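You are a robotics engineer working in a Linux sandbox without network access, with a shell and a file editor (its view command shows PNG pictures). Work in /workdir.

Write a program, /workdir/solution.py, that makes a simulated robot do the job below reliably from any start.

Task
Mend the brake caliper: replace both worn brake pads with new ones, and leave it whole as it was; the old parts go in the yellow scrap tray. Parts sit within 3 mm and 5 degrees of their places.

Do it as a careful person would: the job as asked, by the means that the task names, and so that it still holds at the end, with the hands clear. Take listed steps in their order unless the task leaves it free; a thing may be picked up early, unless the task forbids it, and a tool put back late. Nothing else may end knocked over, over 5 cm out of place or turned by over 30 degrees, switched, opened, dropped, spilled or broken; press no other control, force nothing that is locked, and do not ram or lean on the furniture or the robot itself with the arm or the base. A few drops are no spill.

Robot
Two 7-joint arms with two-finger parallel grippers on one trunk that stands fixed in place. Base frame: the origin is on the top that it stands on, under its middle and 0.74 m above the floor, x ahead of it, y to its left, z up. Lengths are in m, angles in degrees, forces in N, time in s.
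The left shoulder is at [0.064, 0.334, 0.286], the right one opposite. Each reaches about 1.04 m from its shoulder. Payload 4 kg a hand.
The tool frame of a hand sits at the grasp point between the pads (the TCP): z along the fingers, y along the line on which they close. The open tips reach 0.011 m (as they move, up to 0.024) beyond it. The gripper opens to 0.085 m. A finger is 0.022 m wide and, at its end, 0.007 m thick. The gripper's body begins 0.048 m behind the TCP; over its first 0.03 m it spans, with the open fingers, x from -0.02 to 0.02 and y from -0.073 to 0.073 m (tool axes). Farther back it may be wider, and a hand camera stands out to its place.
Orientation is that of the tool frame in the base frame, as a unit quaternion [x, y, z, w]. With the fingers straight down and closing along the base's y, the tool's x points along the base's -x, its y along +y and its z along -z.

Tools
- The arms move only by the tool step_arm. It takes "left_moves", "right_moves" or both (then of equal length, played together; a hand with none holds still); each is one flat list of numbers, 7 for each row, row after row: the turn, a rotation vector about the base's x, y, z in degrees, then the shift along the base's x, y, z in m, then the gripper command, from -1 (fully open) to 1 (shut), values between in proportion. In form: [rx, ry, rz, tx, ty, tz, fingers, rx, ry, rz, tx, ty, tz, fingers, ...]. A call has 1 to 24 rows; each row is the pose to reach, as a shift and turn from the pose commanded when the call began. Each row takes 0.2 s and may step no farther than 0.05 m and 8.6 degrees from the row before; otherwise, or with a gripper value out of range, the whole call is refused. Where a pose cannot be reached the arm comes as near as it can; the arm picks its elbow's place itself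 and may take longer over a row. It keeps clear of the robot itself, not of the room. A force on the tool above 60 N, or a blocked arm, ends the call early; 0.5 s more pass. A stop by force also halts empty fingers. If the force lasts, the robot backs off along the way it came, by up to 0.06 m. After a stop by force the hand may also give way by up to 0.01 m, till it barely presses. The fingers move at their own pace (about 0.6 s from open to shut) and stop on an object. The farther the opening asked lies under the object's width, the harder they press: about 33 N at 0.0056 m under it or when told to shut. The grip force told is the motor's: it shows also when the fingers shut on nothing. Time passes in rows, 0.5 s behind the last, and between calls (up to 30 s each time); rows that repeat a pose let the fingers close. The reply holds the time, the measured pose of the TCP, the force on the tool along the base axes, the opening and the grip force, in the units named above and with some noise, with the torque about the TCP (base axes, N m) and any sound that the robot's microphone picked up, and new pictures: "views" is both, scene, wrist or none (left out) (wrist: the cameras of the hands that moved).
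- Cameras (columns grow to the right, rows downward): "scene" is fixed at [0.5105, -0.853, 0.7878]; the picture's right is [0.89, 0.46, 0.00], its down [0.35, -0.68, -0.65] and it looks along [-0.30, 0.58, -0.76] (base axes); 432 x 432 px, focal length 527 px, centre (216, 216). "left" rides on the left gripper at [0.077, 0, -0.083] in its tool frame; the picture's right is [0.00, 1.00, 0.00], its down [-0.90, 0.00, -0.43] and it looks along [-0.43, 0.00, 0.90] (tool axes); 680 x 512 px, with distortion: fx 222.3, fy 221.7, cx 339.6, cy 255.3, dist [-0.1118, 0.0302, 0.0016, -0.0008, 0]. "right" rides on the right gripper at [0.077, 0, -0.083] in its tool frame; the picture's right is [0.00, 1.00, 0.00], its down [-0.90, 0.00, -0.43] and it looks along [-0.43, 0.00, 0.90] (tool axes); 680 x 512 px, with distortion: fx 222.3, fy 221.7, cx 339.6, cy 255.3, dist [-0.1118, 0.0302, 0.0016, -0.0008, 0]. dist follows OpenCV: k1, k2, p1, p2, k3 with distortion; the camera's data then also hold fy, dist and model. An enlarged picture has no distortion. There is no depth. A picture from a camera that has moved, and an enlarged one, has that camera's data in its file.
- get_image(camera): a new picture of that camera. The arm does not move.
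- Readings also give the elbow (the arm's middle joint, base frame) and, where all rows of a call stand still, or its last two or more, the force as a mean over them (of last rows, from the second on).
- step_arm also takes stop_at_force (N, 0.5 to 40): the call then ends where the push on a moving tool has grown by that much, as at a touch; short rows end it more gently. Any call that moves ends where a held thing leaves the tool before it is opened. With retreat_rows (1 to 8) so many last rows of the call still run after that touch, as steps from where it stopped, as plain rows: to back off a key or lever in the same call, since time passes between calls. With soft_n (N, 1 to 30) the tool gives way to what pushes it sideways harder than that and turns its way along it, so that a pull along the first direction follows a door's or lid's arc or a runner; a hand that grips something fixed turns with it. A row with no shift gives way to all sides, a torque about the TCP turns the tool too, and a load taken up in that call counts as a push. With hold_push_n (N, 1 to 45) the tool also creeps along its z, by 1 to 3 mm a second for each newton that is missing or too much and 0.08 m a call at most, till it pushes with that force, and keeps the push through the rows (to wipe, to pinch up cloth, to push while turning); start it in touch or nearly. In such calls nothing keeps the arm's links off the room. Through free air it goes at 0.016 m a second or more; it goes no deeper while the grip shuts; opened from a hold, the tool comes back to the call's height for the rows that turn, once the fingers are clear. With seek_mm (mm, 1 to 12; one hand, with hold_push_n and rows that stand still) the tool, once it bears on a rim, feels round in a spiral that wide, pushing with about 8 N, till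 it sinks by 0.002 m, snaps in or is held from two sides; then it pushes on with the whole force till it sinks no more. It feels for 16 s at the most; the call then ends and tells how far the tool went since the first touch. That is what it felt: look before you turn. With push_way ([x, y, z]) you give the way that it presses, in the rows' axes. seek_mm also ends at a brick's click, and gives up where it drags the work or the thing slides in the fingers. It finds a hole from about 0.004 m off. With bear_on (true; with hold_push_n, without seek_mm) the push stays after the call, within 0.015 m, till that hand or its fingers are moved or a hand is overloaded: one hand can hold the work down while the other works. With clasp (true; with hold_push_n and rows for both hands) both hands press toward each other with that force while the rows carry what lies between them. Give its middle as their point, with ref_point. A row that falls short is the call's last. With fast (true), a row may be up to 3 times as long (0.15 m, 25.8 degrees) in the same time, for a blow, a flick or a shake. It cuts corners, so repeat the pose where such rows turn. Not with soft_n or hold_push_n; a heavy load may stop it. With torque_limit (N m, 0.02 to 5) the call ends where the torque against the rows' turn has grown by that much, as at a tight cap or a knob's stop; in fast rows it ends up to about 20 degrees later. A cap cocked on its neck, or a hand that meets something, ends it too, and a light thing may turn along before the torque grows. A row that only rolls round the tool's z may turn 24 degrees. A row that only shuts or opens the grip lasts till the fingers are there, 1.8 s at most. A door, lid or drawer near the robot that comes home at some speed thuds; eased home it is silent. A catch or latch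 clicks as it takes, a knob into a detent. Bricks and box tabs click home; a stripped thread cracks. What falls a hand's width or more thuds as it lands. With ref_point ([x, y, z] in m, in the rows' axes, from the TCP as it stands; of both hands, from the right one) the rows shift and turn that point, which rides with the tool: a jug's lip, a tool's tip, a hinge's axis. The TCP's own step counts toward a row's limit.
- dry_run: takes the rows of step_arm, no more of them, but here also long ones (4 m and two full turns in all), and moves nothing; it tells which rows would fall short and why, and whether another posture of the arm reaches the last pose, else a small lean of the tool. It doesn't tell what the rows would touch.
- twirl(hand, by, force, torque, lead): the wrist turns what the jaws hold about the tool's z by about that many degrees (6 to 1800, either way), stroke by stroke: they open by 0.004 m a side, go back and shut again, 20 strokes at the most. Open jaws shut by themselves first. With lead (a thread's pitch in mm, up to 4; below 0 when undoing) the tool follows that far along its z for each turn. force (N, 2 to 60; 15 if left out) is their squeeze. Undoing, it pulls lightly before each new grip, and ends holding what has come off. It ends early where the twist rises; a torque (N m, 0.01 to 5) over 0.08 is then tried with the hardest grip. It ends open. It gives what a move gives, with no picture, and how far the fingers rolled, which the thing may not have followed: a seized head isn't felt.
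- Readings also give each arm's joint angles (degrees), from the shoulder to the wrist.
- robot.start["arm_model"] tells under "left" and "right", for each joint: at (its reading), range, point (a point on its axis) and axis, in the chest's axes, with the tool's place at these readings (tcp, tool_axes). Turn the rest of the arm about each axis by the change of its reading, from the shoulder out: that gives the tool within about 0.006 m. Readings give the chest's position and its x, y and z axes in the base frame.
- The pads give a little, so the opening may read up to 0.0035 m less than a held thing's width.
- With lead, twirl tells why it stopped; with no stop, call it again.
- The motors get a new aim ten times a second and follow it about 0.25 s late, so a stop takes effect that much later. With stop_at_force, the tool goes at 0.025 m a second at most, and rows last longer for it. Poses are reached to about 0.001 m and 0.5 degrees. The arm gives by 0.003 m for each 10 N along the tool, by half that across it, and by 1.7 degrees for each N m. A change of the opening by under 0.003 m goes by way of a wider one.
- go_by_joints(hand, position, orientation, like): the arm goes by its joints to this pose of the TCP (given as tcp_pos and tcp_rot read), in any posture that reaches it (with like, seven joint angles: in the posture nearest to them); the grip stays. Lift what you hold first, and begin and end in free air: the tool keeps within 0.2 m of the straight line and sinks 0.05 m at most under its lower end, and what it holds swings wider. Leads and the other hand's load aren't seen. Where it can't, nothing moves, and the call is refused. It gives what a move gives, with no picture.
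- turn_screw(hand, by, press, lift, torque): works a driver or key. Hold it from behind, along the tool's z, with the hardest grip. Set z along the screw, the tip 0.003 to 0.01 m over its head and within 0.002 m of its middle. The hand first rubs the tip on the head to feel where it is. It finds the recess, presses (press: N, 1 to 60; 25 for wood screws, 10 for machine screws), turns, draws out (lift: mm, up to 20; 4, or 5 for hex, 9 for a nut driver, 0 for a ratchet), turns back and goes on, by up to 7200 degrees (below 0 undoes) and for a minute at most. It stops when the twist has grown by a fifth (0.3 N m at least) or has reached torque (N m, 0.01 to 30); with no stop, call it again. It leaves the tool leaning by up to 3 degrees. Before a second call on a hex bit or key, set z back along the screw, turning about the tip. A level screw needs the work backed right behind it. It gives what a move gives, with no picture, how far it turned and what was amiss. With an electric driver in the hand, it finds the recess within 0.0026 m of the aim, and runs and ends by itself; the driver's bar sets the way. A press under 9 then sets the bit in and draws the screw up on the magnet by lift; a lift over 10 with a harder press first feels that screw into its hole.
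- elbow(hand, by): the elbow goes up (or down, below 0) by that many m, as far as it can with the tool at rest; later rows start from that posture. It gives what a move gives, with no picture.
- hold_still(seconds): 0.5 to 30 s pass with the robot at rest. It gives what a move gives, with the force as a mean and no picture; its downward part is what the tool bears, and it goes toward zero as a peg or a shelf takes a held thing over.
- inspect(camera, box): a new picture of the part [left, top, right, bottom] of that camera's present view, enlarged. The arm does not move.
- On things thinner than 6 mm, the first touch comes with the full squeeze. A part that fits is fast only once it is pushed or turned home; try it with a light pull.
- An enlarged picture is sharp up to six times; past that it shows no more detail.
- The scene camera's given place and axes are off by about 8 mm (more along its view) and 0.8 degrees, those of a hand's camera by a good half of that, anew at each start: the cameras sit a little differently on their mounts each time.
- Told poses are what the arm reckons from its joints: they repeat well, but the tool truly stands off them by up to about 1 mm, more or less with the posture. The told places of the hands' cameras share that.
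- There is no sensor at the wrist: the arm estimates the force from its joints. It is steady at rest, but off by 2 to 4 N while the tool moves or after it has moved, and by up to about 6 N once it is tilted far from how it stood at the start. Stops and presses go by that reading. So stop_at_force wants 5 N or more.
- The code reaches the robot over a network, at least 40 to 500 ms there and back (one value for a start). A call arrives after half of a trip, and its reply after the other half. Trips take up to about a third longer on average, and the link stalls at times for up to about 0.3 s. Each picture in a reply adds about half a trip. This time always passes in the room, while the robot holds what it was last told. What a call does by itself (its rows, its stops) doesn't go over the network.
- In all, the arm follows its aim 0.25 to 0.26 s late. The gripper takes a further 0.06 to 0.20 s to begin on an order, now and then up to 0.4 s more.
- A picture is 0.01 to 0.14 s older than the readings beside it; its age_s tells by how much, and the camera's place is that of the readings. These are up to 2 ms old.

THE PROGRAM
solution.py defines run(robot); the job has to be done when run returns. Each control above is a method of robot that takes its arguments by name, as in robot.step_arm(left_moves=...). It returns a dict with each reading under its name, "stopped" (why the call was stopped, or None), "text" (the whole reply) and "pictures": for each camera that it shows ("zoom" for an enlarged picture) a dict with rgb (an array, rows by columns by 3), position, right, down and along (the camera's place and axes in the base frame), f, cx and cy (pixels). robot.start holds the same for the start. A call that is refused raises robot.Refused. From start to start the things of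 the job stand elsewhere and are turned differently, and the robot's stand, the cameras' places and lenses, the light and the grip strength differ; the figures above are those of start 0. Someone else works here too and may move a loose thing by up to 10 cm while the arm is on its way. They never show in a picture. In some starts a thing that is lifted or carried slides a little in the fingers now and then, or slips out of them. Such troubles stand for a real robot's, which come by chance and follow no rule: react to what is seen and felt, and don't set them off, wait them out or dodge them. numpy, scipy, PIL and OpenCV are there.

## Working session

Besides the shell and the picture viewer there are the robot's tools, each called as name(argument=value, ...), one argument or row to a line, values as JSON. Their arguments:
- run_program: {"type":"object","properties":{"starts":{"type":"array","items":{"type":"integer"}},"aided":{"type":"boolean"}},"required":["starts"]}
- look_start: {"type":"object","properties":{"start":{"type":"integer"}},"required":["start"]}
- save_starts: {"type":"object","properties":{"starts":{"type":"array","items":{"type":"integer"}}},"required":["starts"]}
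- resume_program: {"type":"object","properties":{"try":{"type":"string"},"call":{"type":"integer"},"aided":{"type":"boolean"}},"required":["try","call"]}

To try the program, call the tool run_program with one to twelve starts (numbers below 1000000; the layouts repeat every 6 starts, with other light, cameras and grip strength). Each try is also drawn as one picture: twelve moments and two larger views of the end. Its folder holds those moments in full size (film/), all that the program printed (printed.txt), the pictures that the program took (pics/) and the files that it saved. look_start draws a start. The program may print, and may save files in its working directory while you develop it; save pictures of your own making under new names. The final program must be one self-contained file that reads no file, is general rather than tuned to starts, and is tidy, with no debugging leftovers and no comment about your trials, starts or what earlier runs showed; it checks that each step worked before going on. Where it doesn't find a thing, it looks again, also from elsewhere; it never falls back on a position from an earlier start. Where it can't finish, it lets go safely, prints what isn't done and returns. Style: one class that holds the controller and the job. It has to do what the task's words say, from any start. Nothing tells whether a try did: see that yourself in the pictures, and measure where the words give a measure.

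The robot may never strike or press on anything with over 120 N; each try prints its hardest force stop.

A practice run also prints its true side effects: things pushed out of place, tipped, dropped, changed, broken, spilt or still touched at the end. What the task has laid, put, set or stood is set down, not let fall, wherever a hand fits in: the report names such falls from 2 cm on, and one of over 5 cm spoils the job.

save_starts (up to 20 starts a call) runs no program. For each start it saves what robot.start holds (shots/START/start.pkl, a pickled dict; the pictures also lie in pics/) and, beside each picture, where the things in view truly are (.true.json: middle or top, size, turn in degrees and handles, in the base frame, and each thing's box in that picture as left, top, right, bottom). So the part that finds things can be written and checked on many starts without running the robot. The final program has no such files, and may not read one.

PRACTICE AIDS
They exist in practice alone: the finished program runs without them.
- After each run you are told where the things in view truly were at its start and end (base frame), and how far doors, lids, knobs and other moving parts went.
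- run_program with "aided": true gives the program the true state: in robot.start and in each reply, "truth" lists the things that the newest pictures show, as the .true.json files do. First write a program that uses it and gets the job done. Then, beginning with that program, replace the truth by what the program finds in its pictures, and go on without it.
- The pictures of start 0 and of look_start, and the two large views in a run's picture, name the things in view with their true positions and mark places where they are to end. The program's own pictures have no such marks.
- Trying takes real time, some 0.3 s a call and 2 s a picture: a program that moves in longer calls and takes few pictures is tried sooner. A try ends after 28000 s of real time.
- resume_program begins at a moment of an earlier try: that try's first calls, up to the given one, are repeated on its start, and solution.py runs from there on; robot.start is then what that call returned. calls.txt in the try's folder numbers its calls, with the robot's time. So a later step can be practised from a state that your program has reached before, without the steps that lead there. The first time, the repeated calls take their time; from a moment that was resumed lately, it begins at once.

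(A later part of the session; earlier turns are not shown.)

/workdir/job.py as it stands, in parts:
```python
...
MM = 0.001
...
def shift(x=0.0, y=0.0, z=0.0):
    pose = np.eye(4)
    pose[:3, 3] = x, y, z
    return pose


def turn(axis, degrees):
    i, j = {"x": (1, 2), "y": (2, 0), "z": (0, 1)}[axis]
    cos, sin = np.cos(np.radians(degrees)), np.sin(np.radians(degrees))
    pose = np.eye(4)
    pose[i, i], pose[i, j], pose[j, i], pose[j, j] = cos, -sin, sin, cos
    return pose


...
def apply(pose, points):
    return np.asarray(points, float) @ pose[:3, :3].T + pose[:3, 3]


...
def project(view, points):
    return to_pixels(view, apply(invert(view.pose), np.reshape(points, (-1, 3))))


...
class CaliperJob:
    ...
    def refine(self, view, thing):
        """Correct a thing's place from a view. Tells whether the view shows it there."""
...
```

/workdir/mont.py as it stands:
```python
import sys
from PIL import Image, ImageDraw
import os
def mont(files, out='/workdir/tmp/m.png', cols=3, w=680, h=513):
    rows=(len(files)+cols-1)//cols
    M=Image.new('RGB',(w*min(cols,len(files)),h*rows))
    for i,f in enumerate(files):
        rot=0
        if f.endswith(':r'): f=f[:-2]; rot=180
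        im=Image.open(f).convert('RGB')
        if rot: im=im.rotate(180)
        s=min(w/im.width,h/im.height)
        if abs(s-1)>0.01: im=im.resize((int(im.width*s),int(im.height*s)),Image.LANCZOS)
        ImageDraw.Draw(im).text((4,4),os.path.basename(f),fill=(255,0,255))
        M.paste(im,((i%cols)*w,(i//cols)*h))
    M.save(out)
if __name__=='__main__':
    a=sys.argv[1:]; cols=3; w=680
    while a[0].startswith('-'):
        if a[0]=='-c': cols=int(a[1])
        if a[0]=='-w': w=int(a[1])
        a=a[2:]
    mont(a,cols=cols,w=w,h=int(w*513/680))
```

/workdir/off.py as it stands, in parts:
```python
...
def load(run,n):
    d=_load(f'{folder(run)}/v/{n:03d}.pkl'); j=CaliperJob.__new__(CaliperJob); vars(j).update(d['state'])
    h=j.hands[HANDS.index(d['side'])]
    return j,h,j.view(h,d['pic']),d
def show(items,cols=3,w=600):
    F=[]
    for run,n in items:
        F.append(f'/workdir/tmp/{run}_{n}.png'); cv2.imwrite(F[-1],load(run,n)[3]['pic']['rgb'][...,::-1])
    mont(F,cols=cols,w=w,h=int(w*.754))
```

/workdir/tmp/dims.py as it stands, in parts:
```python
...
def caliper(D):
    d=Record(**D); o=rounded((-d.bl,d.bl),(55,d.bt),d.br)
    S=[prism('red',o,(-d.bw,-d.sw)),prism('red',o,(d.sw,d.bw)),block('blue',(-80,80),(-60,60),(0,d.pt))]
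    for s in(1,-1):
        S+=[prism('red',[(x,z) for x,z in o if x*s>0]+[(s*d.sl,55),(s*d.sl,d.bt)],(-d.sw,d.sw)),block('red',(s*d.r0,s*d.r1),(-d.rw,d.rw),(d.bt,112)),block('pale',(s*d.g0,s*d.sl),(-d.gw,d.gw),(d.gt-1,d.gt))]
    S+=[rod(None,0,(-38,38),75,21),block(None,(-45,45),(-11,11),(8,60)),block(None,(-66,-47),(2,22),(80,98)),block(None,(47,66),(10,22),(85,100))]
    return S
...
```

```bash
cd /workdir && sed -n 290,540p src/40_job.py
```

```text
    def effort(self, hand, poses):
        """What speaks against each of some poses of a hand; infinite where the arm cannot take it."""
        reserve = joint_reserve(posture_for(hand.side, poses))
        tilt = np.degrees(np.arccos(np.clip(-poses[..., 2, 2], -1, 1)))
        reach = np.linalg.norm(poses[..., :2, 3] - SHOULDERS[hand.side][:2], axis=-1)
        cost = (tilt / 40) ** 2 + 4 / (np.abs(reserve) + 2) + 5 * reach + 6 * self.share_unseen(poses)
        return np.where((reserve > 0) & (tilt < 80), cost, np.inf)

    def share_unseen(self, poses):
        """How much of a hand, at each of some poses, is in room that has not been seen to be empty."""
        points = np.einsum("...ij,nj->...ni", poses, HAND_OUTLINE)
        tops = self.unseen_below[cell_of(points)]
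        return ((tops > 0) & (points[..., 2] < tops + 0.04)).mean(axis=-1)

    def bench_site(self, thing, attitudes):
        """Places near a thing where it can lie on the bare bench."""
        room = ndimage.distance_transform_edt(self.bench) * CELL
        spots = (2 * np.argwhere(room[::2, ::2] > 0.03) - CELLS // 2) * CELL
        costs = 8 * np.linalg.norm(spots - pose_of(thing)[:2, 3], axis=1) - 50 * np.minimum(room[cell_of(spots)], 0.08)
        site = Record(base=None, places=[], costs=[], depth=0)
        while len(site.places) < 72 and len(spots):
            best = costs.argmin()
            for attitude in all_round(attitudes, 30):
                place = resting(thing.kind.solids, attitude, *spots[best])
                if room[cell_of(apply(place, corners_of(thing.kind.solids)))].min() > 0.015:
                    site.places.append(place)
                    site.costs.append(costs[best])
            apart = np.linalg.norm(spots - spots[best], axis=1) > 0.05
            spots, costs = spots[apart], costs[apart]
        return site

    def plan_way(self, hand, goal):
        """Three stretches to a pose: up as far as needed, over by the joints, and down."""
        load = self.load_of(hand)
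        balls = hand_balls(round(hand.gap, 3), round(hand.gap, 3))
        if load:
            carried = np.column_stack([apply(load.place, load.kind.balls[:, :3]), load.kind.balls[:, 3]])
            balls = np.concatenate([balls, carried])
        clearance = gauge(self.obstacles(hand, load))
        final, best, least = posture_for(hand.side, goal), None, np.inf
        for rise, drop in sorted(product((0, 0.04, 0.1, 0.2), repeat=2), key=sum):
            ends = np.array([posture_for(hand.side, raised(hand.place, rise), hand.posture),
                             posture_for(hand.side, raised(goal, drop), final)])
            if rise + drop < least and (joint_reserve(ends)[[rise > 0, drop > 0]] > 0).all():
                swing = [pose_in(hand.side, posture)
                         for posture in np.linspace(*ends, int(np.ptp(ends, axis=0).sum() / 8) + 3)]
                gaps = clearance(balls, swing[1:-1])
                upright = [raised(pose, height / 2) for pose, height in ((hand.place, rise), (goal, drop)) if height]
                cost = (rise + drop + 20 * np.maximum(0.025 - gaps, 0).mean() + 10 * max(0.012 - gaps.min(), 0)
                        + self.share_unseen(np.array(swing)).mean())
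                if cost < least and (np.append(gaps, clearance(balls, upright)) > 0).all():
                    best, least = [swing[:1]] * (rise > 0) + [swing[1:]] + [[goal]] * (drop > 0), cost
        if best is None:
            raise RuntimeError(f"no clear way was found for the {hand.side} arm")
        return best

    def obstacles(self, hand, *left_out):
        """All (solid, pose) pairs around a hand, with the other arm at its lookout."""
        side = HANDS[hand.side == "left"]
        tool, shoulder = LOOKOUTS[side][:3, 3], SHOULDERS[side]
        elbow, wrist = shoulder + UPPER_ARM * UP, tool + HAND_LENGTH * UP
        robot = TRUNK + [limb(shoulder, elbow, 0.06), limb(elbow, wrist, 0.06), limb(wrist, tool - 0.02 * UP, 0.085)]
        return [(part, LEVEL) for part in robot] + [
            (part, pose_of(thing)) for thing in self.things for part in thing.kind.solids
            if all(thing is not other for other in left_out) and (thing.base or thing).place is not None]

    def load_of(self, hand):
        return next((thing for thing in self.things if thing.base is hand), None)

    # ----------------------------------------------------------------------------------- seeing

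    def view(self, hand, picture):
        screens = [(part, hand.place) for part in finger_model(hand.gap)]
        return make_view(picture, hand.gains, hand.place @ hand.mount, screens)

    def wide_view(self, hand):
        return self.view(hand, self.note(self.robot.get_image(camera=hand.side))["pictures"][hand.side])

    def zoom(self, hand, points, margin):
        """An enlarged view of points and a margin round them."""
        wide = make_view(hand.lens, hand.gains, hand.place @ hand.mount)
        pixels = project(wide, points[:, None] + margin * np.concatenate([np.eye(3), -np.eye(3)]))
        size = np.array(wide.rgb.shape[1::-1])
        low, high = np.clip([pixels.min(axis=0), pixels.max(axis=0)], 0, size)
        half = size / 2 * np.clip(((high - low) / size).max(), 1 / 6, 0.7)
        middle = np.clip((low + high) / 2, half, size - half)
        box = [int(edge) for edge in (*(middle - half), *(middle + half))]
        return self.view(hand, self.robot.inspect(camera=hand.side, box=box)["pictures"]["zoom"])

    def close_up(self, hand, *things):
        corners = [apply(pose_of(thing), corners_of(thing.kind.solids)) for thing in things if thing]
        return self.zoom(hand, np.concatenate(corners), 0.03)

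    def calibrate(self, hand):
        """Find a camera's colour balance from the bench and its true mount from the fingers that it sees."""
        hand.gains = colour_gains([hand.lens["rgb"], self.robot.get_image(camera=hand.side)["pictures"][hand.side]["rgb"]])
        sights = []
        for opening in (0.03, FULL_GAP):
            self.set_fingers(hand, opening)
            view = self.zoom(hand, apply(hand.place, [(0, opening / 2, 0), (0, -opening / 2, 0)]), 0.03)
            view.screens = []
            sights.append((view, finger_model(hand.gap), lambda values: invert(CAMERA_MOUNT @ twist(values)), ()))
        values, share = fit_edges(sights, [0.005] * 3 + [0.5] * 3, 0.008)
        if share < 0.5:
            raise RuntimeError(f"the {hand.side} camera does not show the fingers as expected")
        hand.mount = CAMERA_MOUNT @ twist(values)

    def map_bench(self):
        """Note where the bench is bare, and how low the room over it is known to be empty."""
        steps = (np.arange(CELLS) - CELLS // 2) * CELL
        cells = np.stack([*np.meshgrid(steps, steps, indexing="ij"), np.zeros((CELLS, CELLS))], axis=-1)
        for hand in self.hands:
            view = self.wide_view(hand)
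            pixels = project(view, cells).reshape(CELLS, CELLS, 2)
            bare = likeness(sample(cv2.blur(view.rgb, (3, 3)), pixels), "green") > 0.5
            bare = ndimage.binary_opening(ndimage.binary_closing(bare & in_picture(view, pixels)))
            self.bench |= bare
            for height in np.arange(0, 0.3, CELL):
                points = cells[bare] + (view.pose[:3, 3] - cells[bare]) * height / view.pose[2, 3]
                np.minimum.at(self.unseen_below, cell_of(points), height)
        for thing in (self.caliper, self.board, self.tray):
            extent = corners_of(thing.kind.solids).max(axis=0) + 0.02
            self.unseen_below[(np.abs(apply(invert(thing.place), cells)) < extent).all(axis=-1)] = 0
        self.unseen_below = ndimage.maximum_filter(ndimage.minimum_filter(self.unseen_below, 2), 7)

    def refine(self, view, thing):
        """Correct a thing's place from a view. Tells whether the view shows it there."""
        solids, others = thing.kind.solids, self.obstacles(self.active, thing)
        pose, pivot = pose_of(thing), shift(*middle_of(solids))
        spread, reach = (0.004, 0.004, 0.004, 4, 4, 4), 0.005
        if thing.grip:
            pivot = invert(thing.place) @ shift(z=finger_reach(thing.grip.width) - 0.005)
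            spread = (0.003, 0.0005, 0.003, 1.5, 8, 1.5)
        elif thing.kind is PIN:
            pivot, spread, reach = shift(y=-0.022 - thing.place[1, 3]), (0.0002, 0.002, 0.0001, 0.3, 0, 3), 0.005
        elif not thing.kind.grips:
            pivot = shift(z=corners_of(solids)[:, 2].max())
            spread, reach = (0.005, 0.005, 0.002, 0.2, 0.2, 2), 0.008
        elif thing.base is self.caliper:
            spread, reach = (0.0005, 0.0005, 0.002, 1, 1, 1), 0.003
        pose, share = fit_pose([view], solids, pose, spread, reach, others, pivot)
        if share * colour_match(view, solids, pose, others) < GOOD_FIT:
            return False
        thing.place = invert(pose_of(thing.base)) @ pose
        return True

    def track(self, hand, thing):
        """Measure a thing from close by. Tells whether it is where it was; if not, it is searched for."""
        view = self.close_up(hand, thing)
        for item in (thing.base, thing):
            if item and item is not self.tray and not self.refine(view, item):
                self.locate(item)
                return False
        return True

    def locate(self, thing):
        """Find a thing anew, from one viewpoint after another."""
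        for hand in sorted(self.hands, key=lambda each: each is not self.active):
            if self.spot(hand, thing):
                return
            self.park(hand)
            if self.spot(hand, thing):
                return
        raise RuntimeError(f"the {thing.kind.name} is nowhere to be seen")

    def spot(self, hand, thing):
        """Search a hand camera's present view for a thing. Tells whether it is found."""
        riders = [other for other in self.things if other.base is thing]
        solids = thing.kind.solids + [solid(part.colour, apply(rider.place, part.corners) / MM)
                                      for rider in riders for part in rider.kind.solids]
        others, attitudes = self.obstacles(hand, thing, *riders), all_round(thing.kind.rests, 15)
        wide = self.wide_view(hand)
        level = 0.08 if thing is self.caliper else 0.015
        guesses = [match_templates(wide, solids, attitudes, point, 0, others)[0]
                   for point in blobs(wide, thing.kind.colour, level, 1.5e-4, others)]
        fits = []
        for score, guess in sorted(guesses, key=lambda each: -each[0])[:2]:
            if score > 0.3:
                middle = apply(guess, middle_of(solids))
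                view = self.zoom(hand, apply(guess, corners_of(solids)), 0.03)
                for _, pose in match_templates(view, solids, attitudes, middle, 0, others)[:3]:
                    for start in (pose, shift(*middle) @ turn("z", 180) @ shift(*-middle) @ pose):
                        fitted, share = fit_pose([view], solids, start, (0.02, 0.02, 0.005, 1, 1, 10), 0.02, others, LEVEL)
                        fits.append((share * colour_match(view, solids, fitted, others) ** 2, fitted))
                if max(fit[0] for fit in fits) > GOOD_FIT:
                    thing.base, thing.place = None, max(fits, key=lambda fit: fit[0])[1]
                    return True
        return False

    # ----------------------------------------------------------------------------------- moving

    def note(self, reply):
        """Take over the readings of a reply."""
        for hand in self.hands:
            if f"{hand.side}_tcp_pos" in reply:
                hand.place = shift(*reply[f"{hand.side}_tcp_pos"])
                hand.place[:3, :3] = Rotation.from_quat(reply[f"{hand.side}_tcp_rot"]).as_matrix()
                hand.gap = reply[f"{hand.side}_finger_gap"]
                hand.posture = np.delete(reply[f"{hand.side}_joint angles"], 2) * JOINT_SIGNS[hand.side]
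                hand.elbow_height = reply[f"{hand.side}_elbow"][2]
        return reply

    def move(self, hand, poses, stride=0.04, rest=0, **options):
        """Lead the tool through poses and let it rest for some rows. Tells whether nothing stopped it."""
        steps = in_steps([hand.place, *poses], stride) + [poses[-1]] * rest
        for first in range(0, len(steps), 20):
            rows = []
            for pose in steps[first:first + 20]:
                offset, rotation = difference(hand.place, pose)
                rows += [*rotation.tolist(), *offset.tolist(), 1 - 2 * hand.opening / FULL_GAP]
            if self.note(self.robot.step_arm(**{f"{hand.side}_moves": rows}, **options))["stopped"]:
                return False
        return True

    def push(self, hand, goal, force, stride):
        """Move slowly toward a pose until it is reached or something resists with the force."""
        return self.move(hand, [goal], stride, stop_at_force=force)

    def set_fingers(self, hand, opening):
        hand.opening = opening
        self.move(hand, [hand.place])

    def travel(self, hand, goal):
        """Go to a pose on a clear way. Ends early if the hand loses its load."""
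        load = self.load_of(hand)
        for _ in range(4):
            if is_near(hand.place, goal, 0.004, 2) or (load and not self.is_held(load)):
                return
            for stretch in self.plan_way(hand, goal):
                if not self.move(hand, stretch):
                    break
            pitch = posture_for(hand.side, hand.place)[1]
            sag = SHOULDERS[hand.side][2] + UPPER_ARM * np.cos(np.radians(pitch)) - hand.elbow_height
            if sag > 0.08:
                self.note(self.robot.elbow(hand=hand.side, by=float(sag)))
        raise RuntimeError(f"the {hand.side} arm does not get where it should")

    def activate(self, hand):
        """Clear the bench for a hand: only one is away from its lookout at a time."""
        if hand is not self.active:
            self.park(self.active)
            self.active = hand

    def park(self, hand):
        self.travel(hand, LOOKOUTS[hand.side])


def run(robot):
    CaliperJob(robot).run()
```

```bash
cd /workdir && cat devtail.py build.py lg.py off.py ed.py
```

```text
# ======================================================================= development harness
import pickle as _pk, time as _tm, os as _os, traceback as _tb, json as _js
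np.set_printoptions(precision=1, suppress=True, linewidth=250)
_CFG = __CFG__
_LOG = None; _DEPTH = [0]; _N = [0]; _TRUTH = {}
def _six(T): return np.r_[T[:3, 3] * 1000, Rotation.from_matrix(T[:3, :3]).as_rotvec(degrees=True)]
def _log(*a): print('  ' * _DEPTH[0], *a, file=_LOG, flush=True)
class _Proxy:
    def __init__(s, r): s._r = r; s.start = r.start; s.Refused = r.Refused
    def __getattr__(s, name):
        f = getattr(s._r, name)
        def call(**kw):
            try: r = f(**kw)
            except s.Refused as e: _log('REFUSED', name, e); raise
            _N[0] += 1
            if 'truth' in r: _TRUTH['last'] = r['truth']
            if name in ('inspect', 'get_image'):
                if _CFG.get('truth') and 'truth' in r:
                    _log(f'#{_N[0]} truth', [(t['name'].split()[0], *np.round(np.array(t['centre'])*1000).astype(int).tolist(), t['yaw'], t['tilt']) for t in r['truth'] if 'centre' in t and any(k in t['name'] for k in _CFG['truth'])])
                return r
            h = kw.get('hand') or ('left' if 'left_moves' in kw else 'right')
            if name == 'dry_run': _log(f'#{_N[0]} dry', r['text'][:200]); return r
            ex = {k: v for k, v in r.items() if not k.startswith(('left_', 'right_', 'chest')) and k not in ('text', 'pictures', 'truth', 'time_s', 'stopped') and 'joints allow' not in k}
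            o = {k: v for k, v in kw.items() if not k.endswith('_moves') and k != 'hand'}
            _log(f"#{_N[0]} {name[:5]}{len(kw.get(h + '_moves', [])) // 7} {h[0]} t={r['time_s']} p={np.array(r[h + '_tcp_pos']) * 1000} F={r[h + '_wrist_force']} gap={r[h + '_finger_gap'] * 1000:.1f} q={[round(a) for a in r[h + '_joint angles']]}".replace(', ', ' '),
                 *[f'{k}={v}' for k, v in o.items()], (r['stopped'] or '')[:90], ex or '')
            return r
        return call
def _name(x):
    if isinstance(x, Record): return x.kind.name if hasattr(x, 'kind') else getattr(x, 'side', '')
    return ''
def _wrap(n):
    f = getattr(CaliperJob, n)
    def g(self, *a, **k):
        _log(n, *[_name(x) for x in a]); _DEPTH[0] += 1; t = _tm.process_time()
        try: r = f(self, *a, **k)
        finally: _DEPTH[0] -= 1
        t = _tm.process_time() - t
        if n == 'route' and r: _log('->', r.hand.side, 'grip', _six(r.grip.pose), r.grip.width, 'cost', r.grip.cost, 'z', (a[1] @ r.grip.pose)[:3, 2] * 100, 'to', _name(r.site.base), _six(r.place), 'z', (pose_of(r.site.base) @ r.place @ r.grip.pose)[:3, 2] * 100, f'cpu {t:.1f}')
        elif n == 'plan_stroke': _log('->', r[0].side, _six(r[1].pose), 'z', r[1].pose[:3, 2] * 100, 'cost', r[1].cost, r[2], f'cpu {t:.1f}')
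        elif isinstance(r, (bool, np.bool_)) and not r or t > 3: _log('->', n, r if isinstance(r, (bool, np.bool_)) else '', f'cpu {t:.1f}')
        return r
    setattr(CaliperJob, n, g)
def _overlay(view, items, fn):
    im = np.clip(view.rgb[..., ::-1] ** 0.8 * 255, 0, 255).astype(np.uint8).copy()
    for solids, pose, others in items:
        pts, px, n, col = visible_edges(view, solids, invert(view.pose) @ pose, others)
        if len(pts) < 1: continue
        off, w = find_edges(view, px, n, col, 4, 1)
        for p, o, k in zip(px, off, w):
            cv2.circle(im, tuple((p * 16).round().astype(int).tolist()), 16, (0, 255, 0) if k > 0.03 and abs(o) < 1.5 else (255, 0, 255), -1, cv2.LINE_AA, 4)
    cv2.imwrite(fn, im)
def _install():
    for n in _CFG.get('wrap', 'route plan_stroke grasp lift put_down recover locate spot track insert lay'.split()):
        if hasattr(CaliperJob, n): _wrap(n)
    g = globals(); last = {}
    fp, cm, rf, sp = fit_pose, colour_match, CaliperJob.refine, CaliperJob.spot
    def fit(views, solids, pose, spread, reach, others, pivot):
        r = fp(views, solids, pose, spread, reach, others, pivot); last.update(pose=r[0], share=r[1], solids=solids, others=others, view=views[-1]); return r
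    def col(*a): last['cm'] = cm(*a); return last['cm']
    def refine(self, view, thing, *a, **k):
        before = pose_of(thing); r = rf(self, view, thing, *a, **k)
        _log(f"#{_N[0]} refine {thing.kind.name} {'ok' if r else 'FAIL'} sh={last['share']:.2f} cm={last['cm']:.2f} d={_six(invert(before) @ last['pose'])} place={_six(thing.place)}")
        _overlay(view, [(last['solids'], last['pose'], last['others'])], f"o/{_N[0]:03d}_{thing.kind.name.split()[0]}.jpg"); return r
    def spot(self, hand, thing, *a, **k):
        r = sp(self, hand, thing, *a, **k)
        if r:
            _log('  found', thing.kind.name, _six(pose_of(thing)), 'up', pose_of(thing)[2, :3] * 100)
            _overlay(last['view'], [(last['solids'], pose_of(thing), last['others'])], f"o/{_N[0]:03d}_found_{thing.kind.name.split()[0]}.jpg")
        return r
    vw = CaliperJob.view
    def view(self, hand, picture):
        state = {k: v for k, v in vars(self).items() if k != 'robot'}
        _save(f'v/{_N[0]:03d}.pkl', dict(state=state, side=hand.side, pic=picture, truth=_TRUTH.get('last'))); return vw(self, hand, picture)
    g['fit_pose'], g['colour_match'], CaliperJob.refine, CaliperJob.spot, CaliperJob.view = fit, col, refine, spot, view
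_KINDS = ['CALIPER', 'BOARD', 'TRAY', 'COVER', 'PIN', 'WORN_PAD', 'NEW_PAD']
def _save(fn, obj):
    ids = {id(globals()[k]): k for k in _KINDS}
    for h in obj['state']['hands']: ids[id(h.lens['rgb'])] = 'RGB'
    class P(_pk.Pickler):
        def persistent_id(s, o): return ids.get(id(o))
    with open(fn, 'wb') as f: P(f).dump(obj)
def _load(fn):
    class U(_pk.Unpickler):
        def persistent_load(s, k): return np.zeros((512, 680, 3), np.uint8) if k == 'RGB' else globals()[k]
    return U(open(fn, 'rb')).load()
def run(robot):
    global _LOG
    _LOG = open('log.txt', 'w')
    for d in 'ovc': _os.makedirs(d, exist_ok=True)
    _install(); proxy = _Proxy(robot); first = 0
    if 'resume' not in _CFG: job = CaliperJob(proxy)
    else:
        c = _load(_CFG['resume']); job = CaliperJob.__new__(CaliperJob); vars(job).update(c['state']); job.robot = proxy
        first, _N[0] = c['step'], c['calls']; job.note(proxy.hold_still(seconds=0.5))
    def staged(i, label, f):
        def g(*a):
            _save(f'c/{i}.pkl', dict(state={k: v for k, v in vars(job).items() if k != 'robot'}, step=i, calls=_N[0]))
            _log(f'=== STEP {i} after call {_N[0]}: {label}')
            if i == _CFG.get('until'): raise SystemExit
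            _CFG['step'] = i; f(*a)
        return g
    steps = [(l, staged(i, l, f), a) for i, (l, f, a) in enumerate(job.steps())][first:]
    CaliperJob.steps = lambda self: steps
    if _CFG.get('hook'): exec(open(_CFG['hook']).read(), globals()); hook(job)
    try: job.run()
    except SystemExit: pass
    except Exception: _log(_tb.format_exc()); print(_tb.format_exc()[-600:])
"""build.py [final] [key=value ...]: job.py from src/; solution.py = job.py (+ dev harness unless final)"""
import glob,sys,ast
text='\n\n\n'.join(open(f).read().strip('\n') for f in sorted(glob.glob('/workdir/src/*.py')))+'\n'
def val(v):
    try: return ast.literal_eval(v)
    except Exception: return v
cfg={a.split('=')[0]:val(a.split('=',1)[1]) for a in sys.argv[1:] if '=' in a}
dev=text+'\n\n'+open('/workdir/devtail.py').read().replace('__CFG__',repr(cfg))
open('/workdir/job.py','w').write(text); open('/workdir/devjob.py','w').write(dev)
open('/workdir/solution.py','w').write(text if 'final' in sys.argv else dev)
"""lg.py run [from] [to] [-v]: condensed log"""
import sys,re,glob
a=[x for x in sys.argv[1:] if not x.startswith('-')]; v='-v' in sys.argv
L=open(sorted(glob.glob(f'/workdir/runs/*{a[0]}/log.txt'))[-1]).read().splitlines()
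lo=int(a[1]) if len(a)>1 else 0; hi=int(a[2]) if len(a)>2 else 10**6; n=0
for l in L:
    m=re.search(r'#(\d+)',l)
    if m: n=int(m[1])
    if not lo<=n<=hi or (' truth ' in l and '-t' not in sys.argv): continue
    if ' step_' in l and not v and not re.search('stopped|heard|reach',l): continue
    if '-q' in sys.argv and (' ok sh' in l or re.match(r'\s*(route|track|grasp|lift|put_down|plan_stroke|insert|lay) ',l)): continue
    l=re.sub(r'stopped in row (\d+) \((\w+) hand\): the force on the tool changed.*?(\{|$)',r'TOUCH\1 \3',l)
    l=re.sub(r' +',' ',l).replace('[ ','[').replace(' ]',']').replace('. ',' ').replace('.]',']').replace('stop_at_force','saf')
    print(l.strip()[:230])
"""offline access to saved views: j,hand,view,d = load('010_start9',132)"""
import sys,glob,time,os; sys.path.insert(0,'/workdir')
import devjob
from devjob import *
from devjob import _load,_six as six,_overlay as overlay
from mont import mont
def folder(run): return sorted(glob.glob(f'/workdir/runs/*{run}'))[-1]
def calls(run): return sorted(int(os.path.basename(f)[:-4]) for f in glob.glob(folder(run)+'/v/*.pkl'))
def load(run,n):
    d=_load(f'{folder(run)}/v/{n:03d}.pkl'); j=CaliperJob.__new__(CaliperJob); vars(j).update(d['state'])
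    h=j.hands[HANDS.index(d['side'])]
    return j,h,j.view(h,d['pic']),d
def show(items,cols=3,w=600):
    F=[]
    for run,n in items:
        F.append(f'/workdir/tmp/{run}_{n}.png'); cv2.imwrite(F[-1],load(run,n)[3]['pic']['rgb'][...,::-1])
    mont(F,cols=cols,w=w,h=int(w*.754))
def sub(f,*pairs):
    f='/workdir/'+f; s=open(f).read()
    for a,b in zip(pairs[::2],pairs[1::2]):
        assert s.count(a)==1,(s.count(a),a); s=s.replace(a,b)
    open(f,'w').write(s)
def func(f,name,new):
    """replace def/method `name` by the text new ('' deletes)"""
    import re
    f='/workdir/'+f; L=open(f).read().split('\n')
    i=next(k for k,l in enumerate(L) if re.match(r'( {4})?def '+name+r'\(',l)); ind=len(L[i])-len(L[i].lstrip())
    j=next((k for k in range(i+1,len(L)) if L[k].strip() and len(L[k])-len(L[k].lstrip())<=ind),len(L))
    if L[i-1].strip().startswith('@'): i-=1
    if new:
        while not L[j-1].strip(): j-=1
    L[i:j]=new.strip('\n').split('\n') if new else []
    open(f,'w').write('\n'.join(L))
```

```bash
cd /workdir && python3 lg.py 012_start9 175 195 -v -t | cut -c1-260
```

```text
#175 truth [('new', 320, 205, 90, 169.0, 0), ('new', 321, 218, 90, -11.0, 2), ('pad', 350, 257, 96, 168.0, 94), ('pad', 310, 264, 96, 168.0, 94), ('dust', 341, 339, 10, 150.0, 0), ('worn', 67, 203, 7, -153.0, 90), ('worn', 66, 125
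#175 refine caliper ok sh=0.93 cm=0.93 d=[-0.4 -0.7 0.2 -0.2 0.1 0.1] place=[321.3 210.2 0.5 -0.2 0.4 169.1]
#175 refine new pad ok sh=1.00 cm=0.89 d=[-0.1 0.5 0.6 1 -0.1 0.2] place=[0.1 -9.7 60.6 -0.2 -1.6 -179.8]
-> put_down cpu 3.9
=== STEP 8 after call 175: push the first pin home
plan_stroke pin
-> left [-0 -13 21.5 -127.3 127.3 0] z [0 0 -100] cost 0.5 0.0 cpu 0.3
grasp left pin
#176 step_2 l t=267.1 p=[356.8 289.2 194.3] F=[-0.8 -0.1 -1.0] gap=20.4 q=[60 11 62 123 -14 53 -68]
#177 step_2 l t=268.1 p=[356.4 288.6 152.8] F=[0.4 0.0 -2.1] gap=20.4 q=[53 18 58 127 -22 46 -60]
#178 step_1 l t=269.0 p=[356.6 288.4 153] F=[0.2 -0.9 -1.9] gap=20.4 q=[53 17 58 127 -22 46 -60]
track left pin
#179 truth [('new', 320, 205, 90, 169.0, 0), ('new', 321, 218, 90, -11.0, 2), ('pad', 350, 257, 96, 168.0, 94), ('pad', 310, 264, 96, 168.0, 94), ('dust', 341, 339, 10, 150.0, 0), ('worn', 67, 203, 7, -153.0, 90), ('worn', 66, 125
#179 refine caliper ok sh=0.84 cm=0.97 d=[0.8 0.6 0.9 0.4 -0.1 0.1] place=[320.5 209.8 1.4 0 0.9 169.3]
#179 refine pin ok sh=0.77 cm=0.73 d=[-1 -1.7 -0.1 0.1 -0 -0.9] place=[-21.5 -70.8 97.2 0.9 0 -0.4]
#180 step_4 l t=271.1 p=[357.3 290.3 139.4] F=[-0.4 -0.1 -1.1] gap=20.4 q=[50 19 55 129 -25 43 -56]
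track left pin
#181 truth [('new', 320, 205, 90, 169.0, 0), ('new', 321, 218, 90, -11.0, 2), ('pad', 350, 257, 96, 168.0, 94), ('pad', 310, 264, 96, 168.0, 94), ('dust', 341, 339, 10, 150.0, 0), ('worn', 67, 203, 7, -153.0, 90), ('worn', 66, 125
#181 refine caliper ok sh=0.85 cm=0.98 d=[-0.1 0 0.3 0.2 0.1 0] place=[320.6 209.8 1.7 -0 1.2 169.3]
#181 refine pin ok sh=0.77 cm=0.73 d=[-0 0.1 -0.1 0.1 0 0.2] place=[-21.5 -70.7 97.2 1 0 -0.2]
#182 step_6 l t=273.7 p=[357.4 288.8 118.6] F=[-0.3 0.0 -0.4] gap=20.4 q=[47 23 53 130 -31 41 -50] saf=10
#183 step_1 l t=274.7 p=[359 289.8 121] F=[1.1 0.6 4.9] gap=0.0 q=[47 22 53 130 -31 41 -50]
#184 step_1 l t=276.6 p=[359.1 290.1 121.6] F=[-0.6 0.1 -2.6] gap=20.0 q=[47 22 53 129 -30 41 -50]
#185 step_4 l t=278.0 p=[358.4 290.1 153.6] F=[0.0 -0.7 -1.5] gap=20.0 q=[52 18 58 127 -23 46 -57]
-> grasp False cpu 1.2
plan_stroke pin
-> left [-0 -13 21.5 -127.3 -127.3 -0] z [0 0 -100] cost 0.5 0.0 cpu 0.3
grasp left pin
#186 step_20 l t=282.9 p=[357.1 291.2 154.3] F=[-0.9 0.2 -0.1] gap=20.0 q=[22 12 20 126 -9 43 82]
#187 step_3 l t=284.1 p=[357.5 291.1 153.2] F=[0.6 0.7 0.2] gap=20.0 q=[18 12 16 126 -7 42 103]
#188 step_1 l t=284.9 p=[357.7 291.1 153.2] F=[0.8 0.1 -0.4] gap=20.0 q=[19 12 16 126 -7 42 103]
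track left pin
#189 truth [('new', 320, 205, 90, 169.0, 0), ('new', 321, 218, 90, -11.0, 2), ('pad', 351, 257, 96, 168.0, 94), ('pad', 310, 264, 96, 168.0, 94), ('dust', 341, 339, 10, 150.0, 0), ('worn', 67, 203, 7, -153.0, 90), ('worn', 66, 125
#189 refine caliper ok sh=0.89 cm=0.90 d=[-0.6 -2 -1.7 -0.9 0 -0] place=[321.5 211.6 -0.1 -0.2 -0.2 169.3]
#189 refine pin ok sh=0.93 cm=0.85 d=[-0.1 2.8 -0.1 0.1 -0 -0] place=[-21.6 -67.9 97.1 1 0 -0.3]
#190 step_4 l t=287.1 p=[357.7 287.5 139.1] F=[-0.2 -1.1 -0.4] gap=20.0 q=[22 14 18 128 -8 39 104]
track left pin
#191 truth [('new', 320, 205, 90, 169.0, 0), ('new', 321, 218, 90, -11.0, 2), ('pad', 351, 257, 96, 168.0, 94), ('pad', 310, 264, 96, 168.0, 94), ('dust', 341, 339, 10, 150.0, 0), ('worn', 67, 203, 7, -153.0, 90), ('worn', 66, 125
#191 refine caliper ok sh=0.89 cm=0.87 d=[0.4 -0.2 0 -0.1 -0 -0] place=[321.2 211.9 -0 -0.2 -0.3 169.3]
#191 refine pin ok sh=0.90 cm=0.89 d=[-0 0.5 -0 0 -0 -0] place=[-21.7 -67.4 97.1 1.1 0 -0.3]
#192 step_6 l t=289.7 p=[357.3 286.9 119.2] F=[0.3 -0.9 -1.3] gap=20.0 q=[20 17 17 129 -10 35 105] saf=10
#193 step_1 l t=290.9 p=[358.3 287.2 121.3] F=[-0.5 1.2 3.9] gap=0.0 q=[21 16 17 130 -10 34 105]
#194 step_1 l t=292.8 p=[358.1 287.4 122.6] F=[-0.1 -0.5 -1.7] gap=20.0 q=[21 16 17 129 -10 35 104]
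#195 step_4 l t=294.2 p=[357.9 287.7 154.3] F=[-0.6 0.6 -1.8] gap=20.0 q=[22 12 18 127 -7 42 101]
-> grasp False cpu 1.2
plan_stroke pin
-> left [-0 -13 21.5 -127.3 -127.3 -0] z [0 0 -100] cost 0.5 0.0 cpu 0.3
grasp left pin
```

```bash
cd /workdir && python3 build.py && python3 -c "
from off import *
show([('012_start9',181),('012_start9',191)],cols=2,w=760)
"
```

```text
(no output)
```

View /workdir/tmp/m.png

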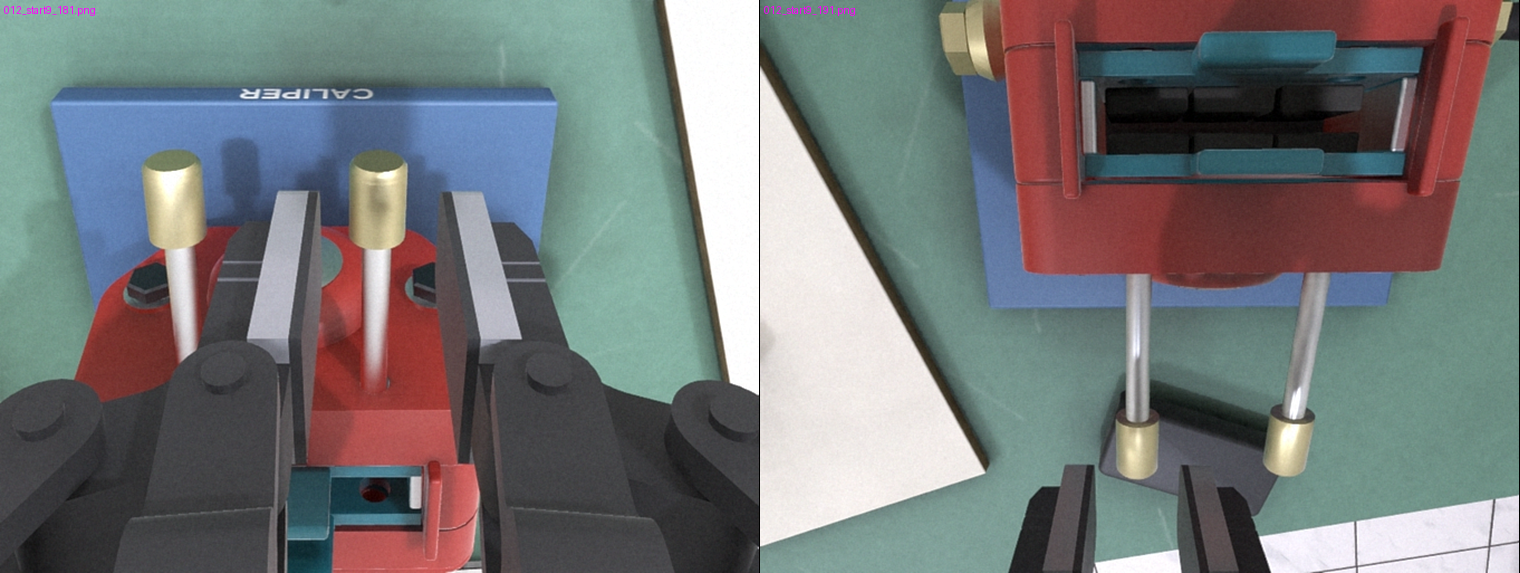

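```bash
cd /workdir && cat > tmp/boss.py <<'E'
from off import *
F=[]
for run,n in [('012_start9',179),('012_start9',191)]:
    j,h,v,d=load(run,n)
    j.caliper.place=shift(*j.caliper.place[:2,3])@turn('z',169.2); j.refine(v,j.caliper)
    im=np.clip(v.rgb[...,::-1]*255,0,255).astype(np.uint8).copy(); im=cv2.resize(im,None,fx=2,fy=2)
    a=np.radians(np.arange(0,360,6))
    for y,c in((-30,(255,0,0)),(-39,(0,255,255))):
        P=np.column_stack([21*np.cos(a),y+0*a,72+21*np.sin(a)])*MM
        for p in project(v,apply(j.caliper.place,P)): cv2.circle(im,tuple((p*2+.5).round().astype(int).tolist()),2,c,-1)
    c=(project(v,apply(j.caliper.place,[(0,-.035,.085)]))[0]*2).astype(int)
    F.append(f'tmp/b{n}.png'); cv2.imwrite(F[-1],im[c[1]-190:c[1]+190,c[0]-250:c[0]+250])
mont(F,cols=2,w=600,h=456)
E
PYTHONPATH=. python3 tmp/boss.py
```

```text
Traceback (most recent call last):
  File "/workdir/tmp/boss.py", line 1, in <module>
    from off import *
  File "/workdir/off.py", line 3, in <module>
    import devjob
  File "/workdir/devjob.py", line 15, in <module>
    import cv2
ModuleNotFoundError: No module named 'cv2'
```

View /workdir/tmp/m.png

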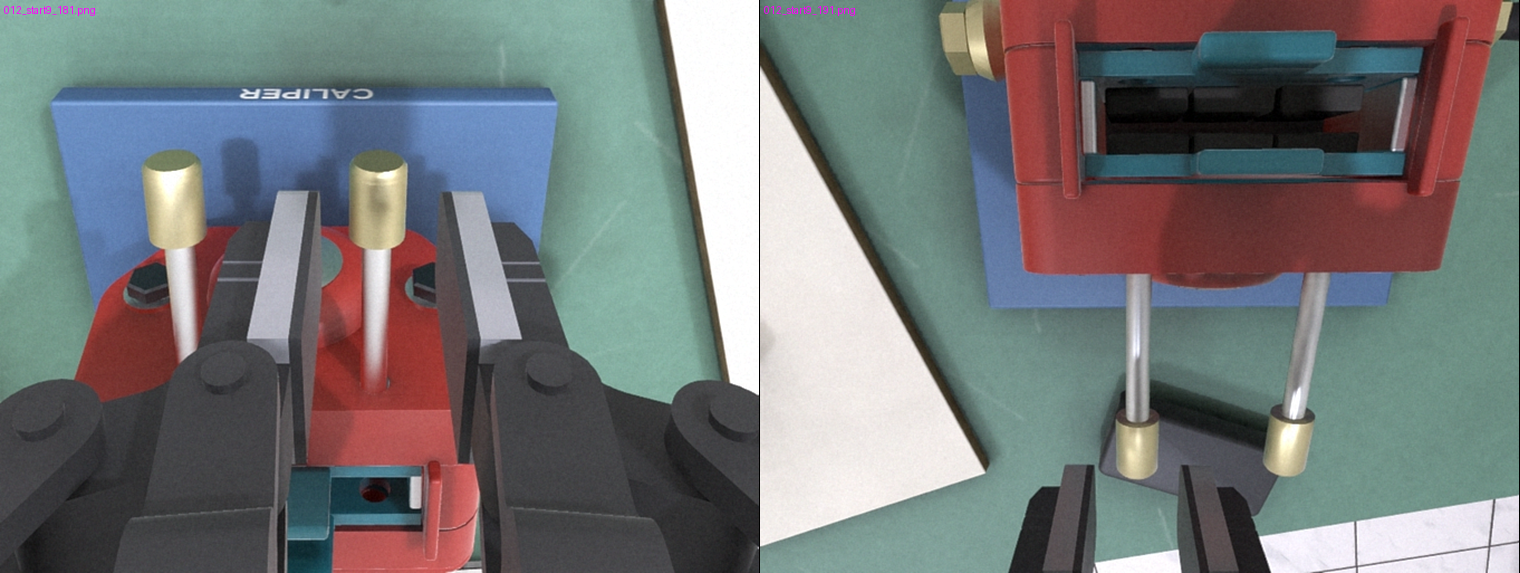

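```bash
cd /workdir && python3 - < tmp/boss.py
```

```text
(no output)
```

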